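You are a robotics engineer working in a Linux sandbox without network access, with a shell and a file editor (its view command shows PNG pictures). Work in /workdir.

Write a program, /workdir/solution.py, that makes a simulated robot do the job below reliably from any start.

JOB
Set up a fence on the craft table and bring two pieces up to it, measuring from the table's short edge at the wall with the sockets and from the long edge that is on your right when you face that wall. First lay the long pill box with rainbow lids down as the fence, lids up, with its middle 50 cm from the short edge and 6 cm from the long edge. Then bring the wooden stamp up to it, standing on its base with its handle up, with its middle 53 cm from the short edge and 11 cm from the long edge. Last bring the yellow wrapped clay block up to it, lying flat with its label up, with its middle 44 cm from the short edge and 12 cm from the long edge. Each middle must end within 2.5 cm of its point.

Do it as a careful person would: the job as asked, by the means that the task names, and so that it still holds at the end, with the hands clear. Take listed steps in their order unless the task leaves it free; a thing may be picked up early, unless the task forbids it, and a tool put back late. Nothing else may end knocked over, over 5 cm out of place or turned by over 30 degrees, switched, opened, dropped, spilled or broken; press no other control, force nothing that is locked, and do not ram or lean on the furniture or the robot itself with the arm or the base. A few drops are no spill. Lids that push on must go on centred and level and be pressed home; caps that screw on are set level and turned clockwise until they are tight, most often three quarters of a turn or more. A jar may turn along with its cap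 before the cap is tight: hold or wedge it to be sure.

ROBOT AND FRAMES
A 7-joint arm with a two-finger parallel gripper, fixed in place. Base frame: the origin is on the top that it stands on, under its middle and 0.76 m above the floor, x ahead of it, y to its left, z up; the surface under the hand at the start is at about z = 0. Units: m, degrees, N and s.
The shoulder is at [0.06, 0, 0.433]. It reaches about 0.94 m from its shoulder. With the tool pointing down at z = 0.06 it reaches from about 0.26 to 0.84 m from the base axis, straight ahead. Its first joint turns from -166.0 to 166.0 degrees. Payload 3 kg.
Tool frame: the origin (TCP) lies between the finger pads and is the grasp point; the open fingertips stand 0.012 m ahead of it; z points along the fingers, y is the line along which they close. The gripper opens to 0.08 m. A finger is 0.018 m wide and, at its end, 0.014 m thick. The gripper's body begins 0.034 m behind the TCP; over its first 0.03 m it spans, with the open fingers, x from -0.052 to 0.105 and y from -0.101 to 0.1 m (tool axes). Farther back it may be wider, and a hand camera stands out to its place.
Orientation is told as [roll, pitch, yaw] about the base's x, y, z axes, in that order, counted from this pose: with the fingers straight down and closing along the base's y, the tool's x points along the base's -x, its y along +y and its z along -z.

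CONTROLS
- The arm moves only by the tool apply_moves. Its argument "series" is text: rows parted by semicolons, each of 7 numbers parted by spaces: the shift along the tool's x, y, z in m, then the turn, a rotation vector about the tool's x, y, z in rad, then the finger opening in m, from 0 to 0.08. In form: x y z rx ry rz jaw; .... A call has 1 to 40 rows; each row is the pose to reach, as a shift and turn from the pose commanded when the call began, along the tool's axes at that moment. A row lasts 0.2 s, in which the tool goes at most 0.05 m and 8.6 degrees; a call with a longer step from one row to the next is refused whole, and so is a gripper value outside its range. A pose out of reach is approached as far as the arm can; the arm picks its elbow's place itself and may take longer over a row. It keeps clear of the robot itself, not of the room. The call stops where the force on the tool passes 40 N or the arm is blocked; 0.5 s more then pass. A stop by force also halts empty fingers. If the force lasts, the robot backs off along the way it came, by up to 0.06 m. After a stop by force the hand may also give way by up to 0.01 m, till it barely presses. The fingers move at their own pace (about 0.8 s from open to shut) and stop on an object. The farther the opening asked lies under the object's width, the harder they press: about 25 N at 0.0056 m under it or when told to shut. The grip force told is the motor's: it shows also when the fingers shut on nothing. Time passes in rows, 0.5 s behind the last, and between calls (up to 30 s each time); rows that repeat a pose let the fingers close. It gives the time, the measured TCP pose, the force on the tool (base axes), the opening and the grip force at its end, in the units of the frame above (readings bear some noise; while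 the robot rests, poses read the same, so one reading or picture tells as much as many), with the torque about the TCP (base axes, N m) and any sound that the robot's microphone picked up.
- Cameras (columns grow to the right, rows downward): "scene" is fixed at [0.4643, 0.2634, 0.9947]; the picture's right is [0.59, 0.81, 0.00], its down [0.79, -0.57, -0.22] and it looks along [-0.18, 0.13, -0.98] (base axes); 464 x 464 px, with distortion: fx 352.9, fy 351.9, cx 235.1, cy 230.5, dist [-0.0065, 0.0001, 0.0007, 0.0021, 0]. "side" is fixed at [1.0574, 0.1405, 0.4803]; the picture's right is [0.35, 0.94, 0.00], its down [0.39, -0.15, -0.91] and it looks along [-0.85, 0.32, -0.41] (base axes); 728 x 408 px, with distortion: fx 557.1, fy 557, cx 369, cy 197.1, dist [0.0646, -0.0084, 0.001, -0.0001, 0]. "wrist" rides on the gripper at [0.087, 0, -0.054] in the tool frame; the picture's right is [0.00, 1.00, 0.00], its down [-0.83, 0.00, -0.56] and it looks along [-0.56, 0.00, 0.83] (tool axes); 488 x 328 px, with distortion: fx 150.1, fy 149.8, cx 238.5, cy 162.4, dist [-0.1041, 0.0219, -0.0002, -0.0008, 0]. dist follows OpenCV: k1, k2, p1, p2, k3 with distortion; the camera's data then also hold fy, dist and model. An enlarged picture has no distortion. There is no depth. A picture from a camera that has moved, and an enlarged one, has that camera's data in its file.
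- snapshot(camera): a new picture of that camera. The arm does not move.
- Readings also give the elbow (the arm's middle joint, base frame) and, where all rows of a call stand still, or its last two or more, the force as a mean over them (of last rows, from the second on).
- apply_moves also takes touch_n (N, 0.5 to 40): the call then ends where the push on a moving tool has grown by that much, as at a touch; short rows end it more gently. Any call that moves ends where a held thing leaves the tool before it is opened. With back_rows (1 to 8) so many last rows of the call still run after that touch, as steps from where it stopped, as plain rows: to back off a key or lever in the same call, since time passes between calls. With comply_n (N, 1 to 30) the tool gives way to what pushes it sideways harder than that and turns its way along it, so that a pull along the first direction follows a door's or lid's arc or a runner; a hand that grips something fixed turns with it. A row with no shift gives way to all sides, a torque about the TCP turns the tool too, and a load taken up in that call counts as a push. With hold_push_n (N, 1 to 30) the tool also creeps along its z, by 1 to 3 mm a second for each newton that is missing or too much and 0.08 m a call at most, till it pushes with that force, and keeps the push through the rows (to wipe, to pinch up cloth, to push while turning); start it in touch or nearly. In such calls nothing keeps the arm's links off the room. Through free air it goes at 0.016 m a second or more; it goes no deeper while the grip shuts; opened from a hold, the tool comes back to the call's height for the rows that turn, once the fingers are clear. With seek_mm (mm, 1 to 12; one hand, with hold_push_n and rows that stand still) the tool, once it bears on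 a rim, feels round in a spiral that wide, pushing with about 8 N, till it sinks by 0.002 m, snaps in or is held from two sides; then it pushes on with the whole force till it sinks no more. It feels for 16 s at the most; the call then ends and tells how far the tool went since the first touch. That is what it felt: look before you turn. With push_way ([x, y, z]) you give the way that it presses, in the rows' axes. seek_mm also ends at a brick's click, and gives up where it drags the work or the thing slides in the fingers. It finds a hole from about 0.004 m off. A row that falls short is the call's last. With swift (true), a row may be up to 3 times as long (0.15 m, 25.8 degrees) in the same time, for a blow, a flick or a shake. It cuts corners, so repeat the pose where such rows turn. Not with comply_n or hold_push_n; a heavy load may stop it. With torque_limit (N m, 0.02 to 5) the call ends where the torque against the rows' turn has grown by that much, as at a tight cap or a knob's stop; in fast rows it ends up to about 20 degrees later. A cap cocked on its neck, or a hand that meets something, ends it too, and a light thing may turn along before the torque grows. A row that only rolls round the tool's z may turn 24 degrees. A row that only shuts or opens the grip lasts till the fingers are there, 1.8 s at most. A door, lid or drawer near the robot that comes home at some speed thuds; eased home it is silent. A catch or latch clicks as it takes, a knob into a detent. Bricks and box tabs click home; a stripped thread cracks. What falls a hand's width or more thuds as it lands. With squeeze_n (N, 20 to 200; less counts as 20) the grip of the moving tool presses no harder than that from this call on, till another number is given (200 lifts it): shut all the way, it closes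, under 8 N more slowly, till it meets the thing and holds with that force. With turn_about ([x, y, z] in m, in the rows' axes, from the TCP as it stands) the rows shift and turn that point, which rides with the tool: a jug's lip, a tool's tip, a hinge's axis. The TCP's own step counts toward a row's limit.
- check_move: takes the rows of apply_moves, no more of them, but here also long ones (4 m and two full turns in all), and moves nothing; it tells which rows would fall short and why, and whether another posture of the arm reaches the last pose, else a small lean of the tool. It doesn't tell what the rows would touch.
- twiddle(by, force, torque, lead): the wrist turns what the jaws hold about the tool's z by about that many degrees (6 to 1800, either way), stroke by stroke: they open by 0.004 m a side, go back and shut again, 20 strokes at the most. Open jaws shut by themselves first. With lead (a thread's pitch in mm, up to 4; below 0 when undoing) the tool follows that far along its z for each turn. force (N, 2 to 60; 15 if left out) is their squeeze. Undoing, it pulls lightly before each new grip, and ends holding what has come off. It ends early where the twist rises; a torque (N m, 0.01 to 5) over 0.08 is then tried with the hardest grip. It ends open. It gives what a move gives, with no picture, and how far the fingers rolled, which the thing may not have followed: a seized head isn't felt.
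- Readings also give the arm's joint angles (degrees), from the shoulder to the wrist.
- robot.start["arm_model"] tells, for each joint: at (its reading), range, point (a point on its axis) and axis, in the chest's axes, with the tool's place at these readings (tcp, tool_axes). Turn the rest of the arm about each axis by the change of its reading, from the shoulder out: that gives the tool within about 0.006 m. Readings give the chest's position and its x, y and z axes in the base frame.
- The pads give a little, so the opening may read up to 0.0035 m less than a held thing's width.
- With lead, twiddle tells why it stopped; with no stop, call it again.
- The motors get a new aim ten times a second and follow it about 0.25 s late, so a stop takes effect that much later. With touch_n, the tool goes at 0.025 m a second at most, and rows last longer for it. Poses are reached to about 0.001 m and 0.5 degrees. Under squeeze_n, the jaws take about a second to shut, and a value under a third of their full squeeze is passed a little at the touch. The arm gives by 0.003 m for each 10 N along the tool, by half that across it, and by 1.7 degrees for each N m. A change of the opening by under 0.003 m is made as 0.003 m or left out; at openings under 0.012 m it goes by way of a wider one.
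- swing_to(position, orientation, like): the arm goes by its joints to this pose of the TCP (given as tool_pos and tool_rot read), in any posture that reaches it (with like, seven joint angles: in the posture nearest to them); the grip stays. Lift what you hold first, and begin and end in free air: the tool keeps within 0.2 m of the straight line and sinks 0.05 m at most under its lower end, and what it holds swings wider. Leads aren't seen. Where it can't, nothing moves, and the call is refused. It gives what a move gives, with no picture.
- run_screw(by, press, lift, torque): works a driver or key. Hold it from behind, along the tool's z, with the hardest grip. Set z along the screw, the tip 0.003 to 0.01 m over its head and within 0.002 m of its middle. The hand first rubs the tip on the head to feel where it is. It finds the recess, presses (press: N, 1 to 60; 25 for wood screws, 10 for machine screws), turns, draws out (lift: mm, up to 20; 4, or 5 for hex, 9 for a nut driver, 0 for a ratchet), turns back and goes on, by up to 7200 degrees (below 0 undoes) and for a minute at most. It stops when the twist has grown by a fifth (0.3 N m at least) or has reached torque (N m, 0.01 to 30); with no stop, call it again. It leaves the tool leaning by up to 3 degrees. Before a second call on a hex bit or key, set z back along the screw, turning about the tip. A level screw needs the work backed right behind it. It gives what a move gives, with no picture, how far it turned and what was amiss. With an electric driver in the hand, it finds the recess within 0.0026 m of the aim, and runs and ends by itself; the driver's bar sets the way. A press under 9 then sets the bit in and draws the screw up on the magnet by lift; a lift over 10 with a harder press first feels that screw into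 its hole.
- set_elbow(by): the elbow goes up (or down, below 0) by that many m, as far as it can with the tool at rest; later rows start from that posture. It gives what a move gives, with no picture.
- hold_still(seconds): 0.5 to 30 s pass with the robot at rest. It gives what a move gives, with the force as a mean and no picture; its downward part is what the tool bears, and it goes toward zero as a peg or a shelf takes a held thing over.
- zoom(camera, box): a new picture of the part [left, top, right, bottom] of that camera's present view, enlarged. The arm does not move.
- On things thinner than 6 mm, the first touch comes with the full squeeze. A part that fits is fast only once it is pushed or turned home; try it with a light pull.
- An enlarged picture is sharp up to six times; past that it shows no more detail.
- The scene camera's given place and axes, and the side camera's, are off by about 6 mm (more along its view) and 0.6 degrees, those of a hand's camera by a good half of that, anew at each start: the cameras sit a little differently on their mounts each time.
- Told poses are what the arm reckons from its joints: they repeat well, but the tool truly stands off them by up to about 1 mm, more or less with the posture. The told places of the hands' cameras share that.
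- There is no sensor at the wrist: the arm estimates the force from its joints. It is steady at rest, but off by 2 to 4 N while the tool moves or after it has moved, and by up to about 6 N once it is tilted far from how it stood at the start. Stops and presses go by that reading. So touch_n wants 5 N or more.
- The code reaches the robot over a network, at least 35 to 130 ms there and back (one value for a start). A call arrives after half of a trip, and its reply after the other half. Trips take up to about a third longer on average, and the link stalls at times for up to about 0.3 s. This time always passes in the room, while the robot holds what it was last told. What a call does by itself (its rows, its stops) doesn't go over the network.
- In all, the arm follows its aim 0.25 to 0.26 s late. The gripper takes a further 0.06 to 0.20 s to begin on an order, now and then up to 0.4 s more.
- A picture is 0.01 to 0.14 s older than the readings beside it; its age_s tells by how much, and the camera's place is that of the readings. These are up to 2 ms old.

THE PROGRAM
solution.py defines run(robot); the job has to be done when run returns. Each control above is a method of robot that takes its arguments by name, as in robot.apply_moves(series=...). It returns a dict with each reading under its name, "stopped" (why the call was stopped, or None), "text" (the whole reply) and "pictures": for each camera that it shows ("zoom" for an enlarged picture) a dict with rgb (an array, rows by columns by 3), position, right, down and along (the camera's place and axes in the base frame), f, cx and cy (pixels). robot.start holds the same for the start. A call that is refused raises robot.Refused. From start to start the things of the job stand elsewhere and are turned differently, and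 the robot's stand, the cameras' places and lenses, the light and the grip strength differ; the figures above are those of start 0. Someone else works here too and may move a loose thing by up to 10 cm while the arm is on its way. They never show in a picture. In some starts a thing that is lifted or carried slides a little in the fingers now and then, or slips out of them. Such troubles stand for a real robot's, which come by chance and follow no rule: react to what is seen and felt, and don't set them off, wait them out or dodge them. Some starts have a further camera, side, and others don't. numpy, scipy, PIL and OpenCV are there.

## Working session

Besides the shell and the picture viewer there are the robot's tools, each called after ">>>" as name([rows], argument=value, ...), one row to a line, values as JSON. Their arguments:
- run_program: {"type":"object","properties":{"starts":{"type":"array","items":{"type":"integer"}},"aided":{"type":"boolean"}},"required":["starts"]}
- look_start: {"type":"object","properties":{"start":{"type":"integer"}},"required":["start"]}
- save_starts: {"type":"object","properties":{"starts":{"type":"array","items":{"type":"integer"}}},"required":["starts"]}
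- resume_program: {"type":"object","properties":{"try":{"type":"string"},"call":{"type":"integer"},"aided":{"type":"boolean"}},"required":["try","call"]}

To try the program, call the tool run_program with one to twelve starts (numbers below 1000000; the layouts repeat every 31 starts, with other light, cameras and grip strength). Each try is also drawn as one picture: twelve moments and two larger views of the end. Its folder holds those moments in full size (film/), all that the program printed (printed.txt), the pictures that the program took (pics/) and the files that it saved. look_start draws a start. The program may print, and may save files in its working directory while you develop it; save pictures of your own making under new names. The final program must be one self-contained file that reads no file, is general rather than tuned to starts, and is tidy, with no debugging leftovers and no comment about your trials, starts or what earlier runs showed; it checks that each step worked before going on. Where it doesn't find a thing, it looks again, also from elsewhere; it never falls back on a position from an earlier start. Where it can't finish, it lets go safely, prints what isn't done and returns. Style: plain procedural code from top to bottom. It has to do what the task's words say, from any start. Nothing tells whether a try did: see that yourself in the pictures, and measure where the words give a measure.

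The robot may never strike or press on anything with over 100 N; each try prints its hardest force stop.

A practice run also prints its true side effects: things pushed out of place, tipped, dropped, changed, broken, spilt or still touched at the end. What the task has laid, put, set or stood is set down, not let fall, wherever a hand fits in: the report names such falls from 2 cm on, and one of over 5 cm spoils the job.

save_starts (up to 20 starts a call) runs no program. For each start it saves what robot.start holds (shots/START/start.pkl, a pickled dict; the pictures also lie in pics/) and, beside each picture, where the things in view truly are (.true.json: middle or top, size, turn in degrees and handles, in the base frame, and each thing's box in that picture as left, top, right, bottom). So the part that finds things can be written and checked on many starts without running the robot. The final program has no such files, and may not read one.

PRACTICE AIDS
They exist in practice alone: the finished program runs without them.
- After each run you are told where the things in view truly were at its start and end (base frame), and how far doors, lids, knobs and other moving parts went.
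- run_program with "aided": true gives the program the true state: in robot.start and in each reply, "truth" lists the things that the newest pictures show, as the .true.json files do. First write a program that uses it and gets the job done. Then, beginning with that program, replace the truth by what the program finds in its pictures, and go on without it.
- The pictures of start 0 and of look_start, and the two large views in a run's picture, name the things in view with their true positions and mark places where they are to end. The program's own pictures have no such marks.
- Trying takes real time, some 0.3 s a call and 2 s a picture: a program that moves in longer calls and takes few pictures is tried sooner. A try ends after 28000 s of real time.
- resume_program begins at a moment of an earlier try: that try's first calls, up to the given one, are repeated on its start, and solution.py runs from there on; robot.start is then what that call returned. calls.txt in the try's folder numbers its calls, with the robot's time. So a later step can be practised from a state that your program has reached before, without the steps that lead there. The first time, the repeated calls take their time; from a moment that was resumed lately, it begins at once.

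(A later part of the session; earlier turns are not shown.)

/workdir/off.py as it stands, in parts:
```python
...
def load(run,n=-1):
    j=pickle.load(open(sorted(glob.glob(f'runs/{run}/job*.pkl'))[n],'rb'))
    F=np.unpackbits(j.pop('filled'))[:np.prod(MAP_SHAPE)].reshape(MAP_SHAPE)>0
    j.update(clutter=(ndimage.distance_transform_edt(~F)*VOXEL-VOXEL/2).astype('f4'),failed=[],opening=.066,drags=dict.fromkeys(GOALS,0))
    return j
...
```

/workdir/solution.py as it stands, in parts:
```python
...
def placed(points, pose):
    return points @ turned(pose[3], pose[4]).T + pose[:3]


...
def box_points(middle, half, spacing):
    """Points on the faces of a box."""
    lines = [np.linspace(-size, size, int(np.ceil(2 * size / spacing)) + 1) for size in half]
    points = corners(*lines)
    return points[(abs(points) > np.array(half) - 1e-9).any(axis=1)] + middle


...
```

View /workdir/runs/031_start28/film.png

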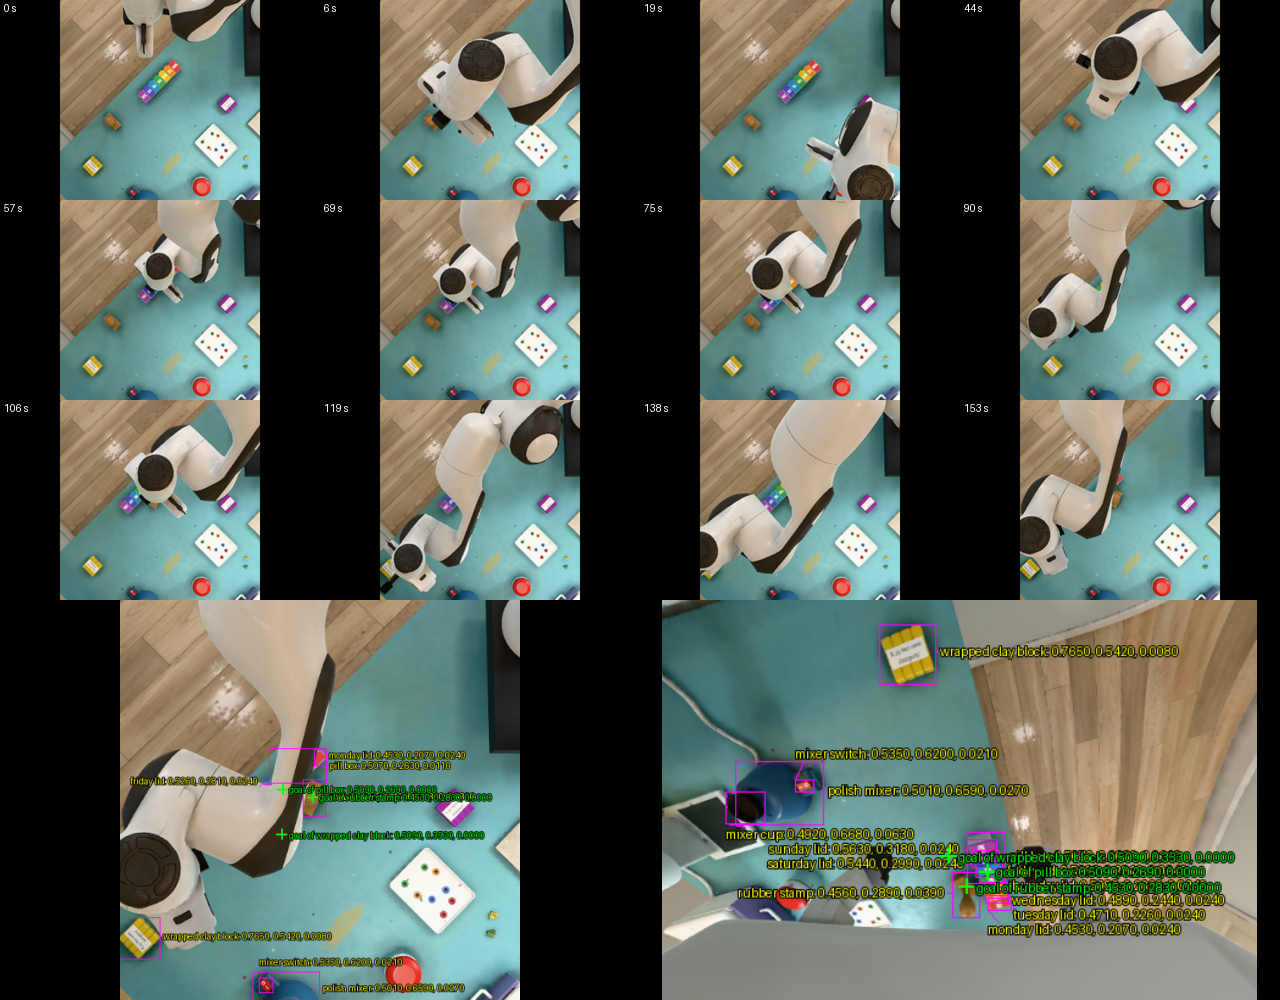

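```bash
cd /workdir && ls; ls shots | head -40; cat > reach28.py <<'E'
import numpy as np, json, glob
import solution as S
clay=np.array([0.765,0.542,0.008,np.radians(135),0])
pts=S.placed(S.box_points((0,0,0),(0.026,0.026,0.0075),0.002),clay)
print("nearest clay point from shoulder %.3f, middle %.3f"%(np.linalg.norm(pts-S.SHOULDER,axis=1).min(),np.linalg.norm(clay[:3]-S.SHOULDER)))
print("TCP reach %.3f"%(S.STRETCHED+np.hypot(S.WRIST_BACK,S.WRIST_ASIDE)), "shut tip's farthest corner %.3f"%(S.STRETCHED+np.hypot(S.WRIST_BACK+0.012,S.WRIST_ASIDE+0.009)))
E
python reach28.py; grep -l "no longer where" runs/*/printed.txt | wc -l; grep -h "no longer where\|not under" runs/*/printed.txt | sort | uniq -c; ls runs | wc -l
```

```text
build.sh
c1.py
c2.py
c3.py
c4.py
dev.py
e1.py
ed.py
ev.py
far.py
far2.py
final_v1.py
knock.py
l1.py
lib0.py
lint.py
m1.py
m10.py
m2.py
m3.py
m4.py
m5.py
m6.py
m7.py
m8.py
m9.py
measure31.py
mont.py
off.py
p1.py
p2.py
p3.py
p4.py
pics
q1.py
q2.py
q3.py
q4.py
q5.py
q6.py
q7.py
q8.py
runs
shots
solution.py
src
src_v0
src_v1
src_v2
start0
syd.py
syn.py
syv.py
t1.py
tab.py
viz
0
1
10
11
112
12
124
125
126
127
128
129
13
130
131
132
133
134
135
136
137
138
139
14
143
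15
155
156
157
158
159
16
160
161
162
163
164
165
166
167
nearest clay point from shoulder 0.956, middle 0.986
TCP reach 0.944 shut tip's farthest corner 0.959
28
      3 The pill box is no longer where it was.
      2 The pill box is not under the fingers.
     14 The stamp is no longer where it was.
      5 The stamp is not under the fingers.
     18 The yellow clay block is no longer where it was.
     10 The yellow clay block is not under the fingers.
96
```

```bash
cd /workdir && f=$(ls shots/0/pics/*.true.json | head -1); head -c 700 $f; echo; cat > far3.py <<'E'
import numpy as np, json, glob, os
L={}
for d in sorted(glob.glob('shots/*')):
    s=int(os.path.basename(d))
    for f in glob.glob(d+'/pics/*.true.json'):
        j=json.load(open(f)); items=j if isinstance(j,list) else list(j.values())[0]
        for t in items:
            if isinstance(t,dict):
                L.setdefault(s%31,{}).setdefault(t.get('name'),set()).add(tuple(np.round(t.get('middle',t.get('top')),3))+(t.get('turn',t.get('turned')),))
for k in sorted(L):
    print(k,[(round(float(np.hypot(p[0]-0.06,p[1])),2)) for n in ('wrapped clay block','rubber stamp','pill box') for p in L[k].get(n,[])])
E
python far3.py
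```

```text
{"time_s": 0.0, "things": [{"name": "pill box", "centre": [0.229, 0.257, 0.011], "size": [0.184, 0.042, 0.022], "yaw": 45.0, "tilt": 0, "foot_top_z": [0.0, 0.022], "box": [152, 232, 219, 257]}, {"name": "craft table", "top": [0.149, 0.488, 0.0], "size": [1.66, 0.7], "yaw": 45.0}, {"name": "rubber stamp", "centre": [0.279, 0.52, 0.039], "size": [0.062, 0.032, 0.078], "yaw": 135.0, "tilt": 0, "foot_top_z": [0.0, 0.078], "handles": [[0.279, 0.52, 0.061]], "box": [263, 195, 278, 217]}, {"name": "wrapped clay block", "centre": [0.445, 0.595, 0.008], "size": [0.052, 0.052, 0.015], "yaw": 146.0, "tilt": 0, "foot_top_z": [0.0, 0.015], "box": [316, 227, 337, 245]}, {"name": "wrapped clay block", "cenTraceback (most recent call last):
  File "/workdir/far3.py", line 7, in <module>
    for t in items:
             ^^^^^
TypeError: 'float' object is not iterable
```

```bash
cd /workdir && cat > far3.py <<'E'
import numpy as np, json, glob, os
L={}
for d in sorted(glob.glob('shots/*')):
    s=int(os.path.basename(d))
    for f in glob.glob(d+'/pics/*.true.json'):
        for t in json.load(open(f))['things']:
            L.setdefault(s%31,{}).setdefault(t['name'],set()).add(tuple(t.get('centre',t.get('top')))+(t.get('yaw'),))
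extra={20:((0.042,0.311,45),(0.35,0.224),(0.354,0.434)),21:((0.007,0.276,45),(0.543,0.484),(0.216,0.289)),22:((-0.064,0.276,45),(0.313,0.58),(0.48,0.442)),23:((0.007,0.346,45),(0.405,0.559),(0.088,0.533)),24:((-0.028,0.311,45),(0.388,0.529),(0.076,0.471)),25:((0.042,0.24,45),(0.419,0.473),(0.359,0.522)),26:((0.35,0.24,0),(0.832,0.185),(0.515,-0.096)),27:((0.007,0.276,45),(0.504,0.511),(0.095,0.356)),28:((0.042,0.24,45),(0.682,0.531),(0.613,0.371)),29:((0.2,0.14,0),(0.913,-0.04),(0.699,-0.177)),30:((0.007,0.276,45),(0.525,0.455),(0.218,0.585))}
rng=np.random.default_rng(0); tot=0
for k in range(31):
    if k in extra: clay=[extra[k][1]]; st=[extra[k][2]]
    else: clay=[p[:2] for p in L[k].get('wrapped clay block',[]) if p[2]<0.05]; st=[p[:2] for p in L[k].get('rubber stamp',[])]
    r=max([np.hypot(p[0]-0.06,p[1]) for p in clay],default=0); rs=max([np.hypot(p[0]-0.06,p[1]) for p in st],default=0)
    m=rng.uniform(0.05,0.1,20000); a=rng.uniform(0,2*np.pi,20000)
    out=(np.hypot(r+m*np.cos(a),m*np.sin(a))>0.868).mean(); tot+=out
    print(k,"clay %.3f stamp %.3f  out of reach after a move %.2f"%(r,rs,out))
print(tot/31)
E
python far3.py
```

```text
0 clay 0.709 stamp 0.564  out of reach after a move 0.00
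1 clay 0.865 stamp 0.609  out of reach after a move 0.50
2 clay 0.611 stamp 0.376  out of reach after a move 0.00
3 clay 0.527 stamp 0.633  out of reach after a move 0.00
4 clay 0.692 stamp 0.357  out of reach after a move 0.00
5 clay 0.522 stamp 0.415  out of reach after a move 0.00
6 clay 0.822 stamp 0.760  out of reach after a move 0.29
7 clay 0.458 stamp 0.310  out of reach after a move 0.00
8 clay 0.699 stamp 0.368  out of reach after a move 0.00
9 clay 0.428 stamp 0.657  out of reach after a move 0.00
10 clay 0.472 stamp 0.639  out of reach after a move 0.00
11 clay 0.746 stamp 0.393  out of reach after a move 0.00
12 clay 0.762 stamp 0.398  out of reach after a move 0.00
13 clay 0.607 stamp 0.726  out of reach after a move 0.00
14 clay 0.824 stamp 0.583  out of reach after a move 0.30
15 clay 0.735 stamp 0.814  out of reach after a move 0.00
16 clay 0.728 stamp 0.622  out of reach after a move 0.00
17 clay 0.648 stamp 0.747  out of reach after a move 0.00
18 clay 0.720 stamp 0.639  out of reach after a move 0.00
19 clay 0.701 stamp 0.325  out of reach after a move 0.00
20 clay 0.366 stamp 0.524  out of reach after a move 0.00
21 clay 0.684 stamp 0.328  out of reach after a move 0.00
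22 clay 0.633 stamp 0.610  out of reach after a move 0.00
23 clay 0.657 stamp 0.534  out of reach after a move 0.00
24 clay 0.622 stamp 0.471  out of reach after a move 0.00
25 clay 0.594 stamp 0.602  out of reach after a move 0.00
26 clay 0.794 stamp 0.465  out of reach after a move 0.09
27 clay 0.677 stamp 0.358  out of reach after a move 0.00
28 clay 0.818 stamp 0.666  out of reach after a move 0.25
29 clay 0.854 stamp 0.663  out of reach after a move 0.45
30 clay 0.651 stamp 0.606  out of reach after a move 0.00
0.060814516129032256
```

View /workdir/runs/031_start27/film.png

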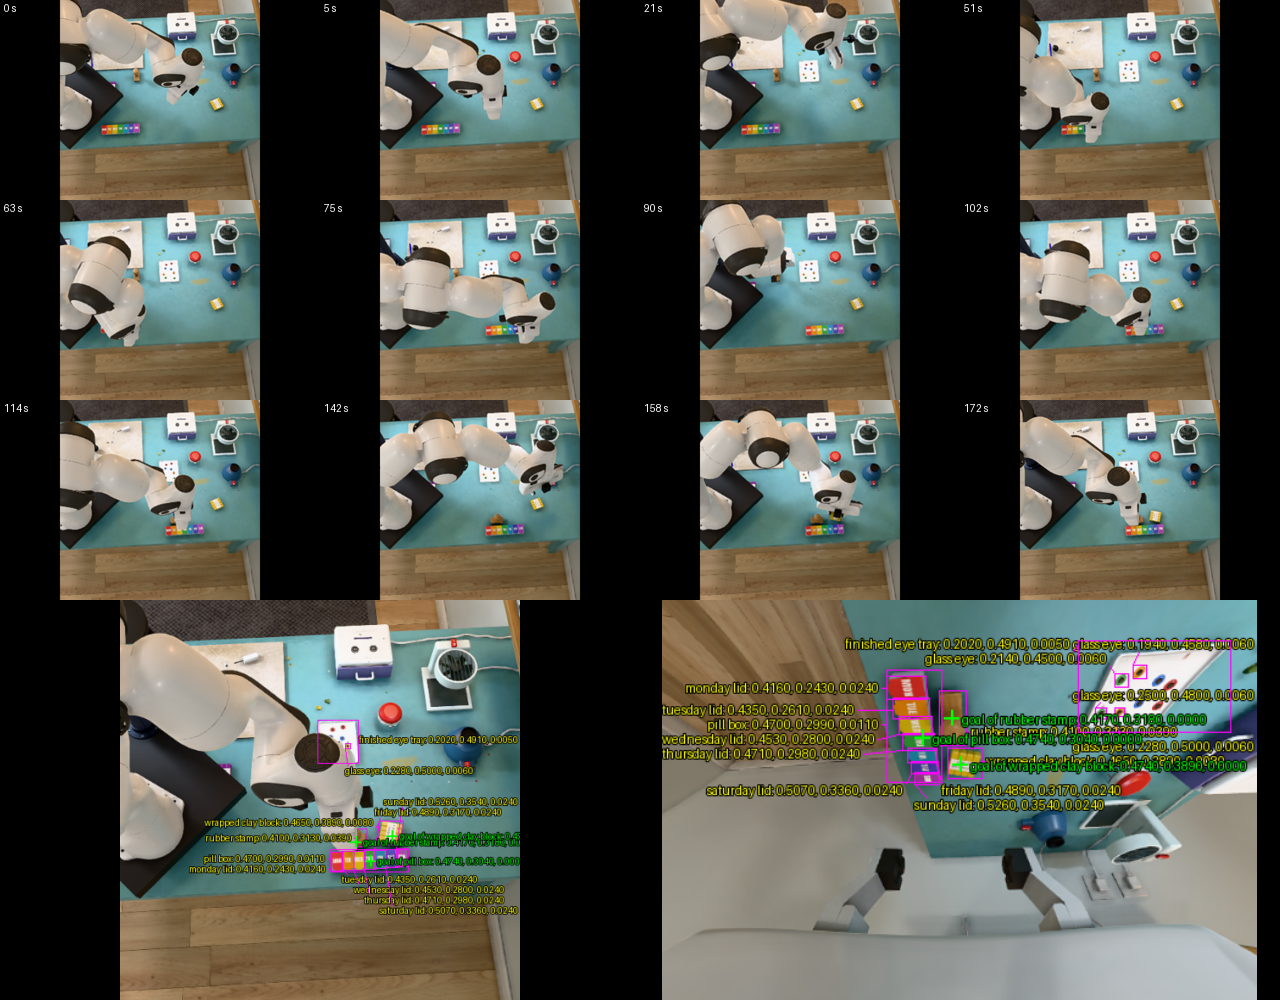

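View /workdir/runs/031_start24/film.png

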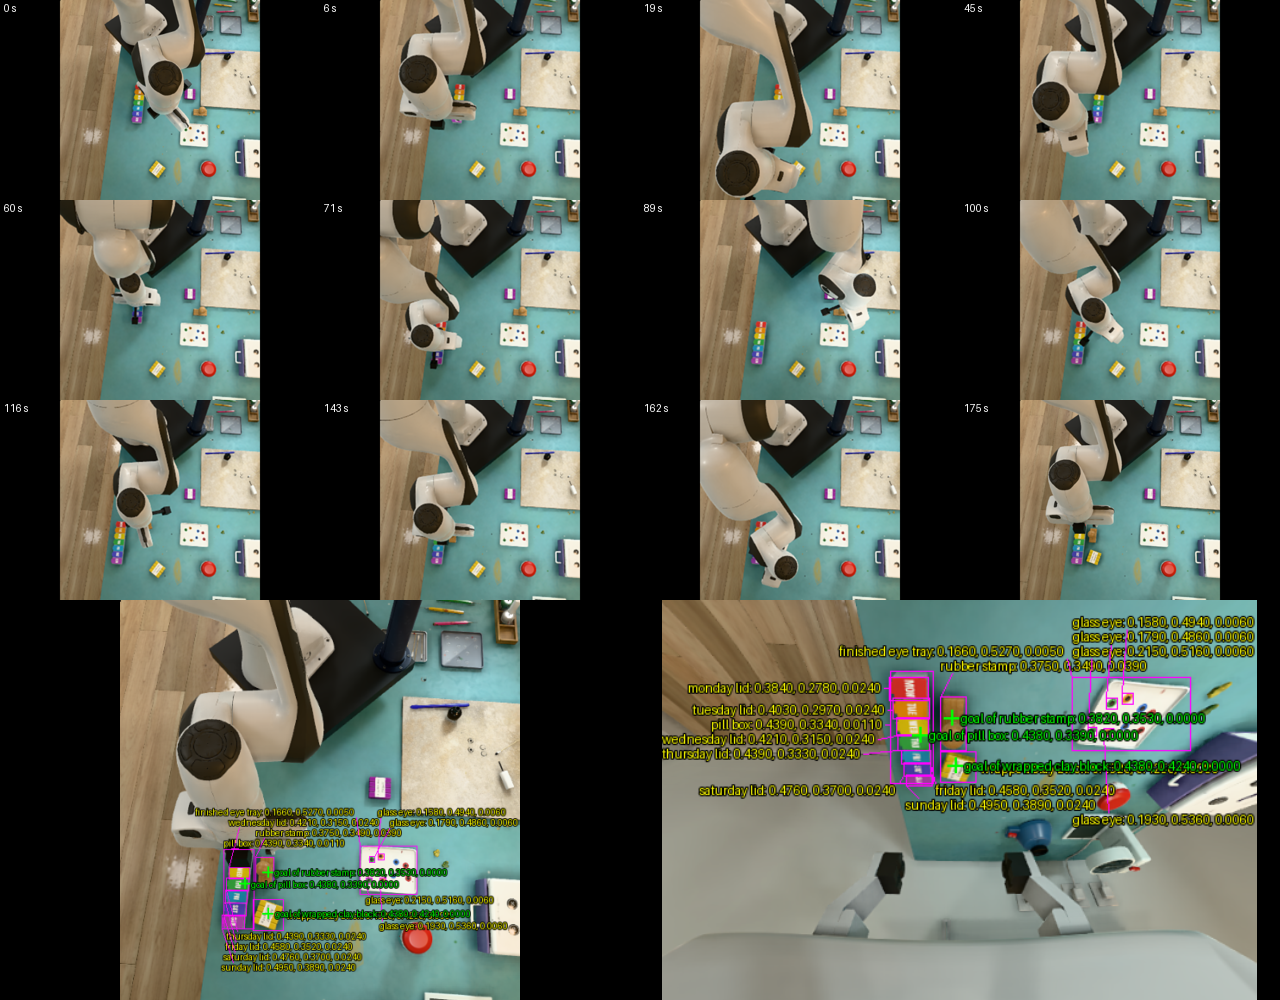

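```bash
cd /workdir && ls runs | sed 's/.*start//' | sort -n | uniq | tr '\n' ' '; echo; ls shots | sort -n | tr '\n' ' '
```

```text
0 1 2 3 4 5 6 7 8 9 10 11 12 13 14 15 16 17 18 19 20 21 22 23 24 25 26 27 28 29 30 31 32 33 34 35 36 37 38 39 40 41 42 43 44 45 46 47 48 49 50 62 80 81 94 95 96 98 99 100 103 104 105 107 111 139 157 174 190 192 
0 1 2 3 4 5 6 7 8 9 10 11 12 13 14 15 16 17 18 19 50 81 112 124 125 126 127 128 129 130 131 132 133 134 135 136 137 138 139 143 155 156 157 158 159 160 161 162 163 164 165 166 167 168 169 170 171 172 173 174 186 187 188 189 190 191 192 193 194 195 196 197 198 199 200 201 202 203 204 205 
```

>>> run_program(starts=[311,316,324,325,330,332,333,336,337,338,339,340])

```text
start 311: the program ran to its end; ended at 193 s after 122 calls; force stops 0; side effects: none; picture: runs/032_start311/film.png
truly, at the start (base frame, m): pill box middle [0.392, 0.085, 0.011], turned 0.0 degrees; craft table top [0.45, 0.24, 0.0], turned 0.0 degrees; rubber stamp middle [0.657, 0.12, 0.039], turned 90.0 degrees; wrapped clay block middle [0.895, 0.226, 0.008], turned -48.0 degrees; wednesday lid middle [0.366, 0.084, 0.024], turned to -0.0 degrees (shut 0.0, open 125.0); thursday lid middle [0.392, 0.084, 0.024], turned to -0.0 degrees (shut 0.0, open 125.0); tuesday lid middle [0.34, 0.084, 0.024], turned to -0.0 degrees (shut 0.0, open 125.0); friday lid middle [0.418, 0.084, 0.024], turned to -0.0 degrees (shut 0.0, open 125.0); monday lid middle [0.314, 0.084, 0.024], turned to -0.0 degrees (shut 0.0, open 125.0); saturday lid middle [0.444, 0.084, 0.024], turned to -0.0 degrees (shut 0.0, open 125.0); sunday lid middle [0.47, 0.084, 0.024], turned to -0.0 degrees (shut 0.0, open 125.0)
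truly, at the end (base frame, m): pill box middle [0.798, -0.075, 0.011], turned 0.0 degrees; craft table top [0.45, 0.24, 0.0], turned 0.0 degrees; rubber stamp middle [0.766, -0.018, 0.039], turned 2.0 degrees; wrapped clay block middle [0.858, 0.0, 0.008], turned -105.0 degrees; tuesday lid middle [0.746, -0.076, 0.024], turned to -0.0 degrees (shut 0.0, open 125.0); wednesday lid middle [0.772, -0.076, 0.024], turned to -0.0 degrees (shut 0.0, open 125.0); monday lid middle [0.72, -0.075, 0.024], turned to -0.0 degrees (shut 0.0, open 125.0); thursday lid middle [0.798, -0.076, 0.024], turned to -0.0 degrees (shut 0.0, open 125.0); friday lid middle [0.824, -0.076, 0.024], turned to -0.0 degrees (shut 0.0, open 125.0); saturday lid middle [0.85, -0.076, 0.024], turned to -0.0 degrees (shut 0.0, open 125.0); sunday lid middle [0.876, -0.076, 0.024], turned to -0.0 degrees (shut 0.0, open 125.0); glass eye middle [0.767, 0.212, 0.006], turned 40.0 degrees; glass eye middle [0.72, 0.217, 0.006], turned 0.0 degrees; glass eye middle [0.711, 0.237, 0.006], turned 80.0 degrees; glass eye middle [0.765, 0.243, 0.006], turned 120.0 degrees; finished eye tray middle [0.74, 0.255, 0.005], turned 0.0 degrees
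truly, parts that move: wednesday lid turns from 0 (shut) to 125 (open) degrees: -0 at the start, -0 to -0 on the way, -0 at the end; thursday lid turns from 0 (shut) to 125 (open) degrees: -0 at the start, -0 to 0.2 on the way, -0 at the end; tuesday lid turns from 0 (shut) to 125 (open) degrees: -0 at the start, -0 to -0 on the way, -0 at the end; friday lid turns from 0 (shut) to 125 (open) degrees: -0 at the start, -0 to -0 on the way, -0 at the end; monday lid turns from 0 (shut) to 125 (open) degrees: -0 at the start, -0 to -0 on the way, -0 at the end; saturday lid turns from 0 (shut) to 125 (open) degrees: -0 at the start, -0 to -0 on the way, -0 at the end; sunday lid turns from 0 (shut) to 125 (open) degrees: -0 at the start, -0 to -0 on the way, -0 at the end; dial turns from 0 (shut) to 355 (open) degrees: 0 at the start, 0 to 0 on the way, 0 at the end
The yellow clay block is no longer where it was.
The pill box is 0.5 cm from its point.
The stamp is 0.2 cm from its point.
The yellow clay block is 1.0 cm from its point.

start 316: the program ran to its end; ended at 208 s after 119 calls; force stops 0; side effects: none; picture: runs/032_start316/film.png
truly, at the start (base frame, m): pill box middle [0.429, -0.313, 0.011], turned -45.0 degrees; craft table top [0.276, -0.007, 0.0], turned -45.0 degrees; rubber stamp middle [0.504, -0.617, 0.039], turned 45.0 degrees; wrapped clay block middle [0.633, -0.589, 0.008], turned -36.0 degrees; tuesday lid middle [0.392, -0.277, 0.024], turned to -0.0 degrees (shut 0.0, open 125.0); monday lid middle [0.373, -0.259, 0.024], turned to -0.0 degrees (shut 0.0, open 125.0); wednesday lid middle [0.41, -0.295, 0.024], turned to -0.0 degrees (shut 0.0, open 125.0); thursday lid middle [0.429, -0.314, 0.024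], turned to -0.0 degrees (shut 0.0, open 125.0); friday lid middle [0.447, -0.332, 0.024], turned to -0.0 degrees (shut 0.0, open 125.0); glass eye middle [0.451, -0.214, 0.006], turned -45.0 degrees; saturday lid middle [0.465, -0.351, 0.024], turned to -0.0 degrees (shut 0.0, open 125.0); glass eye middle [0.48, -0.25, 0.006], turned -5.0 degrees; glass eye middle [0.458, -0.194, 0.006], turned 35.0 degrees; glass eye middle [0.501, -0.228, 0.006], turned 75.0 degrees; wrapped clay block middle [0.355, -0.171, 0.008], turned -45.0 degrees; sunday lid middle [0.484, -0.369, 0.024], turned to -0.0 degrees (shut 0.0, open 125.0)
truly, at the end (base frame, m): pill box middle [0.3, -0.472, 0.011], turned -45.0 degrees; rubber stamp middle [0.313, -0.412, 0.039], turned 138.0 degrees; wrapped clay block middle [0.389, -0.466, 0.008], turned -60.0 degrees; tuesday lid middle [0.262, -0.436, 0.024], turned to -0.0 degrees (shut 0.0, open 125.0); wednesday lid middle [0.281, -0.454, 0.024], turned to -0.0 degrees (shut 0.0, open 125.0); monday lid middle [0.244, -0.418, 0.024], turned to -0.0 degrees (shut 0.0, open 125.0); thursday lid middle [0.299, -0.473, 0.024], turned to -0.0 degrees (shut 0.0, open 125.0); friday lid middle [0.317, -0.491, 0.024], turned to -0.0 degrees (shut 0.0, open 125.0); saturday lid middle [0.336, -0.509, 0.024], turned to -0.0 degrees (shut 0.0, open 125.0); sunday lid middle [0.354, -0.528, 0.024], turned to -0.0 degrees (shut 0.0, open 125.0); glass eye middle [0.48, -0.25, 0.006], turned -5.0 degrees; wrapped clay block middle [0.355, -0.171, 0.008], turned -45.0 degrees; glass eye middle [0.451, -0.214, 0.006], turned -45.0 degrees; glass eye middle [0.458, -0.194, 0.006], turned 35.0 degrees; glass eye middle [0.501, -0.228, 0.006], turned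 75.0 degrees; finished eye tray middle [0.492, -0.201, 0.005], turned -45.0 degrees
truly, parts that move: tuesday lid turns from 0 (shut) to 125 (open) degrees: -0 at the start, -0 to -0 on the way, -0 at the end; monday lid turns from 0 (shut) to 125 (open) degrees: -0 at the start, -0 to -0 on the way, -0 at the end; wednesday lid turns from 0 (shut) to 125 (open) degrees: -0 at the start, -0 to -0 on the way, -0 at the end; thursday lid turns from 0 (shut) to 125 (open) degrees: -0 at the start, -0 to -0 on the way, -0 at the end; friday lid turns from 0 (shut) to 125 (open) degrees: -0 at the start, -0 to 0.6 on the way, -0 at the end; saturday lid turns from 0 (shut) to 125 (open) degrees: -0 at the start, -0 to -0 on the way, -0 at the end; sunday lid turns from 0 (shut) to 125 (open) degrees: -0 at the start, -0 to -0 on the way, -0 at the end; dial turns from 0 (shut) to 355 (open) degrees: 0 at the start, 0 to 0 on the way, 0 at the end
The yellow clay block is no longer where it was.
The pill box is 0.2 cm from its point.
The stamp is 0.3 cm from its point.
The yellow clay block is 0.5 cm from its point.

start 324: the program ran to its end; ended at 133 s after 92 calls; force stops 0; side effects: none; picture: runs/032_start324/film.png
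truly, at the start (base frame, m): pill box middle [0.262, 0.12, 0.011], turned 0.0 degrees; craft table top [0.35, 0.24, 0.0], turned 0.0 degrees; rubber stamp middle [0.636, 0.091, 0.039], turned 90.0 degrees; wrapped clay block middle [0.883, -0.049, 0.008], turned 85.0 degrees; sunday lid middle [0.34, 0.119, 0.024], turned to -0.0 degrees (shut 0.0, open 125.0); saturday lid middle [0.314, 0.119, 0.024], turned to -0.0 degrees (shut 0.0, open 125.0); friday lid middle [0.288, 0.119, 0.024], turned to -0.0 degrees (shut 0.0, open 125.0); thursday lid middle [0.262, 0.119, 0.024], turned to -0.0 degrees (shut 0.0, open 125.0); wrapped clay block middle [0.45, 0.241, 0.008], turned 0.0 degrees; wednesday lid middle [0.236, 0.119, 0.024], turned to -0.0 degrees (shut 0.0, open 125.0); glass eye middle [0.62, 0.217, 0.006], turned 0.0 degrees; glass eye middle [0.611, 0.237, 0.006], turned 80.0 degrees; tuesday lid middle [0.21, 0.119, 0.024], turned to -0.0 degrees (shut 0.0, open 125.0); glass eye middle [0.667, 0.212, 0.006], turned 40.0 degrees; monday lid middle [0.184, 0.119, 0.024], turned to -0.0 degrees (shut 0.0, open 125.0); glass eye middle [0.665, 0.243, 0.006], turned 120.0 degrees
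truly, at the end (base frame, m): pill box middle [0.696, -0.072, 0.011], turned 0.0 degrees; craft table top [0.35, 0.24, 0.0], turned 0.0 degrees; rubber stamp middle [0.664, -0.018, 0.039], turned 0.0 degrees; wrapped clay block middle [0.757, -0.007, 0.008], turned -14.0 degrees; tuesday lid middle [0.644, -0.073, 0.024], turned to -0.0 degrees (shut 0.0, open 125.0); wednesday lid middle [0.67, -0.073, 0.024], turned to -0.0 degrees (shut 0.0, open 125.0); monday lid middle [0.618, -0.073, 0.024], turned to -0.0 degrees (shut 0.0, open 125.0); thursday lid middle [0.696, -0.073, 0.024], turned to -0.0 degrees (shut 0.0, open 125.0); friday lid middle [0.722, -0.073, 0.024], turned to -0.0 degrees (shut 0.0, open 125.0); saturday lid middle [0.748, -0.073, 0.024], turned to -0.0 degrees (shut 0.0, open 125.0); sunday lid middle [0.774, -0.073, 0.024], turned to -0.0 degrees (shut 0.0, open 125.0); glass eye middle [0.667, 0.212, 0.006], turned 40.0 degrees; glass eye middle [0.62, 0.217, 0.006], turned 0.0 degrees; glass eye middle [0.611, 0.237, 0.006], turned 80.0 degrees; glass eye middle [0.665, 0.243, 0.006], turned 120.0 degrees; finished eye tray middle [0.64, 0.255, 0.005], turned 0.0 degrees
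truly, parts that move: sunday lid turns from 0 (shut) to 125 (open) degrees: -0 at the start, -0 to -0 on the way, -0 at the end; saturday lid turns from 0 (shut) to 125 (open) degrees: -0 at the start, -0 to -0 on the way, -0 at the end; friday lid turns from 0 (shut) to 125 (open) degrees: -0 at the start, -0 to -0 on the way, -0 at the end; thursday lid turns from 0 (shut) to 125 (open) degrees: -0 at the start, -0 to -0 on the way, -0 at the end; wednesday lid turns from 0 (shut) to 125 (open) degrees: -0 at the start, -0 to -0 on the way, -0 at the end; tuesday lid turns from 0 (shut) to 125 (open) degrees: -0 at the start, -0 to -0 on the way, -0 at the end; monday lid turns from 0 (shut) to 125 (open) degrees: -0 at the start, -0 to -0 on the way, -0 at the end; mixer switch turns from -12 (shut) to 12 (open) degrees: -12 at the start, -12 to -12 on the way, -12 at the end
The pill box is 0.3 cm from its point.
The stamp is 0.2 cm from its point.
The yellow clay block is 0.0 cm from its point.

start 325: the program ran to its end; ended at 164 s after 109 calls; force stops 0; side effects: none; picture: runs/032_start325/film.png
truly, at the start (base frame, m): pill box middle [0.281, 0.279, 0.011], turned 45.0 degrees; craft table top [0.042, 0.311, 0.0], turned 45.0 degrees; rubber stamp middle [0.581, 0.626, 0.039], turned 135.0 degrees; wrapped clay block middle [0.52, 0.573, 0.008], turned -40.0 degrees; sunday lid middle [0.337, 0.334, 0.024], turned to -0.0 degrees (shut 0.0, open 125.0); saturday lid middle [0.318, 0.315, 0.024], turned to -0.0 degrees (shut 0.0, open 125.0); friday lid middle [0.3, 0.297, 0.024], turned to -0.0 degrees (shut 0.0, open 125.0); thursday lid middle [0.281, 0.279, 0.024], turned to -0.0 degrees (shut 0.0, open 125.0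); wednesday lid middle [0.263, 0.26, 0.024], turned to -0.0 degrees (shut 0.0, open 125.0); tuesday lid middle [0.245, 0.242, 0.024], turned to -0.0 degrees (shut 0.0, open 125.0); monday lid middle [0.226, 0.223, 0.024], turned to -0.0 degrees (shut 0.0, open 125.0)
truly, at the end (base frame, m): pill box middle [0.508, 0.335, 0.011], turned 44.0 degrees; rubber stamp middle [0.446, 0.349, 0.039], turned 48.0 degrees; wrapped clay block middle [0.502, 0.427, 0.008], turned -150.0 degrees; tuesday lid middle [0.472, 0.298, 0.024], turned to -0.0 degrees (shut 0.0, open 125.0); wednesday lid middle [0.49, 0.316, 0.024], turned to -0.0 degrees (shut 0.0, open 125.0); monday lid middle [0.453, 0.28, 0.024], turned to -0.0 degrees (shut 0.0, open 125.0); thursday lid middle [0.509, 0.335, 0.024], turned to -0.0 degrees (shut 0.0, open 125.0); friday lid middle [0.527, 0.353, 0.024], turned to -0.0 degrees (shut 0.0, open 125.0); saturday lid middle [0.546, 0.371, 0.024], turned to -0.0 degrees (shut 0.0, open 125.0); sunday lid middle [0.564, 0.389, 0.024], turned to -0.0 degrees (shut 0.0, open 125.0); glass eye middle [0.286, 0.516, 0.006], turned 85.0 degrees; glass eye middle [0.25, 0.486, 0.006], turned 45.0 degrees; wrapped clay block middle [0.177, 0.361, 0.008], turned 45.0 degrees; glass eye middle [0.229, 0.494, 0.006], turned 125.0 degrees; glass eye middle [0.264, 0.536, 0.006], turned 165.0 degrees; finished eye tray middle [0.237, 0.527, 0.005], turned 45.0 degrees
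truly, parts that move: sunday lid turns from 0 (shut) to 125 (open) degrees: -0 at the start, -0 to -0 on the way, -0 at the end; saturday lid turns from 0 (shut) to 125 (open) degrees: -0 at the start, -0 to -0 on the way, -0 at the end; friday lid turns from 0 (shut) to 125 (open) degrees: -0 at the start, -0 to -0 on the way, -0 at the end; thursday lid turns from 0 (shut) to 125 (open) degrees: -0 at the start, -0 to -0 on the way, -0 at the end; wednesday lid turns from 0 (shut) to 125 (open) degrees: -0 at the start, -0 to -0 on the way, -0 at the end; tuesday lid turns from 0 (shut) to 125 (open) degrees: -0 at the start, -0 to -0 on the way, -0 at the end; monday lid turns from 0 (shut) to 125 (open) degrees: -0 at the start, -0 to -0 on the way, -0 at the end; mixer switch turns from -12 (shut) to 12 (open) degrees: -12 at the start, -12 to -12 on the way, -12 at the end
The yellow clay block is not under the fingers.
The yellow clay block is no longer where it was.
The pill box is 0.4 cm from its point.
The stamp is 0.4 cm from its point.
The yellow clay block is 0.4 cm from its point.

start 330: the program ran to its end; ended at 175 s after 124 calls; force stops 0; side effects: none; picture: runs/032_start330/film.png
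truly, at the start (base frame, m): pill box middle [0.272, 0.046, 0.011], turned 45.0 degrees; craft table top [0.042, 0.311, 0.0], turned 45.0 degrees; rubber stamp middle [0.354, 0.434, 0.039], turned 135.0 degrees; wrapped clay block middle [0.35, 0.224, 0.008], turned 171.0 degrees; sunday lid middle [0.328, 0.1, 0.024], turned to -0.0 degrees (shut 0.0, open 125.0); saturday lid middle [0.31, 0.082, 0.024], turned to -0.0 degrees (shut 0.0, open 125.0); friday lid middle [0.291, 0.064, 0.024], turned to -0.0 degrees (shut 0.0, open 125.0); thursday lid middle [0.273, 0.045, 0.024], turned to -0.0 degrees (shut 0.0, open 125.0); wednesday lid middle [0.255, 0.027, 0.024], turned to -0.0 degrees (shut 0.0, open 125.0); tuesday lid middle [0.236, 0.008, 0.024], turned to -0.0 degrees (shut 0.0, open 125.0); monday lid middle [0.218, -0.01, 0.024], turned to -0.0 degrees (shut 0.0, open 125.0)
truly, at the end (base frame, m): pill box middle [0.51, 0.334, 0.011], turned 45.0 degrees; craft table top [0.042, 0.311, 0.0], turned 45.0 degrees; rubber stamp middle [0.448, 0.348, 0.039], turned 45.0 degrees; wrapped clay block middle [0.504, 0.424, 0.008], turned -150.0 degrees; tuesday lid middle [0.473, 0.297, 0.024], turned to -0.0 degrees (shut 0.0, open 125.0); wednesday lid middle [0.492, 0.315, 0.024], turned to -0.0 degrees (shut 0.0, open 125.0); monday lid middle [0.455, 0.278, 0.024], turned to -0.0 degrees (shut 0.0, open 125.0); thursday lid middle [0.51, 0.333, 0.024], turned to -0.0 degrees (shut 0.0, open 125.0); friday lid middle [0.529, 0.351, 0.024], turned to -0.0 degrees (shut 0.0, open 125.0); saturday lid middle [0.547, 0.37, 0.024], turned to -0.0 degrees (shut 0.0, open 125.0); sunday lid middle [0.566, 0.388, 0.024], turned to -0.0 degrees (shut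 0.0, open 125.0); glass eye middle [0.286, 0.516, 0.006], turned 85.0 degrees; glass eye middle [0.25, 0.486, 0.006], turned 45.0 degrees; glass eye middle [0.229, 0.494, 0.006], turned 125.0 degrees; glass eye middle [0.264, 0.536, 0.006], turned 165.0 degrees; finished eye tray middle [0.237, 0.527, 0.005], turned 45.0 degrees
truly, parts that move: sunday lid turns from 0 (shut) to 125 (open) degrees: -0 at the start, -0 to -0 on the way, -0 at the end; saturday lid turns from 0 (shut) to 125 (open) degrees: -0 at the start, -0 to -0 on the way, -0 at the end; friday lid turns from 0 (shut) to 125 (open) degrees: -0 at the start, -0 to 0.3 on the way, -0 at the end; thursday lid turns from 0 (shut) to 125 (open) degrees: -0 at the start, -0 to -0 on the way, -0 at the end; wednesday lid turns from 0 (shut) to 125 (open) degrees: -0 at the start, -0 to -0 on the way, -0 at the end; tuesday lid turns from 0 (shut) to 125 (open) degrees: -0 at the start, -0 to -0 on the way, -0 at the end; monday lid turns from 0 (shut) to 125 (open) degrees: -0 at the start, -0 to -0 on the way, -0 at the end; mixer switch turns from -12 (shut) to 12 (open) degrees: -12 at the start, -12 to -12 on the way, -12 at the end
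The stamp did not stay in the fingers all the way.
The yellow clay block is not under the fingers.
The yellow clay block is no longer where it was.
The pill box is 0.4 cm from its point.
The stamp is 0.5 cm from its point.
The yellow clay block is 0.3 cm from its point.

start 332: the program ran to its end; ended at 169 s after 109 calls; force stops 0; side effects: none; picture: runs/032_start332/film.png
truly, at the start (base frame, m): pill box middle [0.317, 0.308, 0.011], turned 45.0 degrees; craft table top [-0.064, 0.276, 0.0], turned 45.0 degrees; rubber stamp middle [0.48, 0.442, 0.039], turned 135.0 degrees; wrapped clay block middle [0.313, 0.58, 0.008], turned -22.0 degrees; clay offcut middle [0.021, 0.538, 0.002], turned 65.0 degrees; clay offcut middle [0.024, 0.568, 0.002], turned 135.0 degrees; glass eye middle [0.095, 0.511, 0.006], turned -75.0 degrees; glass eye middle [0.106, 0.491, 0.006], turned -155.0 degrees; glass eye middle [0.111, 0.535, 0.006], turned -35.0 degrees; glass eye middle [0.123, 0.458, 0.006], turned 125.0 degrees; thirty second key middle [0.002, 0.705, 0.075], slid to -0.0 (shut 0.0, open 0.002); glass eye middle [0.131, 0.508, 0.006], turned -115.0 degrees; finished eye tray middle [0.131, 0.491, 0.005], turned 45.0 degrees; glass eye middle [0.144, 0.45, 0.006], turned 45.0 degrees; glass eye middle [0.158, 0.5, 0.006], turned 165.0 degrees; clay scrap middle [-0.13, 0.591, 0.001], turned 10.0 degrees
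truly, at the end (base frame, m): pill box middle [0.399, 0.299, 0.011], turned 46.0 degrees; craft table top [-0.064, 0.276, 0.0], turned 45.0 degrees; rubber stamp middle [0.338, 0.315, 0.039], turned -131.0 degrees; wrapped clay block middle [0.4, 0.384, 0.008], turned -135.0 degrees; tuesday lid middle [0.363, 0.261, 0.024], turned to -0.0 degrees (shut 0.0, open 125.0); wednesday lid middle [0.381, 0.279, 0.024], turned to -0.0 degrees (shut 0.0, open 125.0); monday lid middle [0.345, 0.242, 0.024], turned to -0.0 degrees (shut 0.0, open 125.0); thursday lid middle [0.4, 0.298, 0.024], turned to -0.0 degrees (shut 0.0, open 125.0); friday lid middle [0.418, 0.316, 0.024], turned to -0.0 degrees (shut 0.0, open 125.0); saturday lid middle [0.436, 0.335, 0.024], turned to -0.0 degrees (shut 0.0, open 125.0); sunday lid middle [0.454, 0.354, 0.024], turned to -0.0 degrees (shut 0.0, open 125.0); glass eye middle [0.18, 0.48, 0.006], turned 85.0 degrees; glass eye middle [0.144, 0.45, 0.006], turned 45.0 degrees; glass eye middle [0.123, 0.458, 0.006], turned 125.0 degrees; glass eye middle [0.158, 0.5, 0.006], turned 165.0 degrees; finished eye tray middle [0.131, 0.491, 0.005], turned 45.0 degrees
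truly, parts that move: thirty second key slides from 0 (shut) to 2 (open) mm: -0 at the start, -0 to -0 on the way, -0 at the end; sixty second key slides from 0 (shut) to 2 (open) mm: -0 at the start, -0 to -0 on the way, -0 at the end; friday lid turns from 0 (shut) to 125 (open) degrees: -0 at the start, -0 to -0 on the way, -0 at the end; saturday lid turns from 0 (shut) to 125 (open) degrees: -0 at the start, -0 to -0 on the way, -0 at the end; thursday lid turns from 0 (shut) to 125 (open) degrees: -0 at the start, -0 to 0.1 on the way, -0 at the end; sunday lid turns from 0 (shut) to 125 (open) degrees: -0 at the start, -0 to -0 on the way, -0 at the end; wednesday lid turns from 0 (shut) to 125 (open) degrees: -0 at the start, -0 to -0 on the way, -0 at the end; tuesday lid turns from 0 (shut) to 125 (open) degrees: -0 at the start, -0 to -0 on the way, -0 at the end
The pill box is 0.2 cm from its point.
The stamp is 0.5 cm from its point.
The yellow clay block is 0.2 cm from its point.

start 333: the program ran to its end; ended at 213 s after 148 calls; force stops 0; side effects: none; picture: runs/032_start333/film.png
truly, at the start (base frame, m): pill box middle [0.315, 0.401, 0.011], turned 45.0 degrees; craft table top [0.007, 0.346, 0.0], turned 45.0 degrees; rubber stamp middle [0.088, 0.533, 0.039], turned 135.0 degrees; wrapped clay block middle [0.405, 0.559, 0.008], turned 104.0 degrees; wrapped clay block middle [0.094, 0.401, 0.008], turned 45.0 degrees; ceramic work tile middle [-0.128, 0.485, 0.004], turned 45.0 degrees; nail polish bottle middle [-0.179, 0.393, 0.031], turned 21.0 degrees; painted glass cabochon middle [-0.148, 0.484, 0.01], turned 45.0 degrees; glass eye middle [0.194, 0.529, 0.006], turned 125.0 degrees; painted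 glass cabochon middle [-0.165, 0.468, 0.01], turned 45.0 degrees; monday lid middle [0.26, 0.345, 0.024], turned to -0.0 degrees (shut 0.0, open 125.0); clay modelling tool middle [-0.177, 0.352, 0.012], turned -38.0 degrees; glass eye middle [0.177, 0.562, 0.006], turned -155.0 degrees; glass eye middle [0.214, 0.521, 0.006], turned 45.0 degrees; clay offcut middle [0.092, 0.608, 0.002], turned 65.0 degrees; blank glass cabochon middle [-0.164, 0.512, 0.01], turned 95.0 degrees
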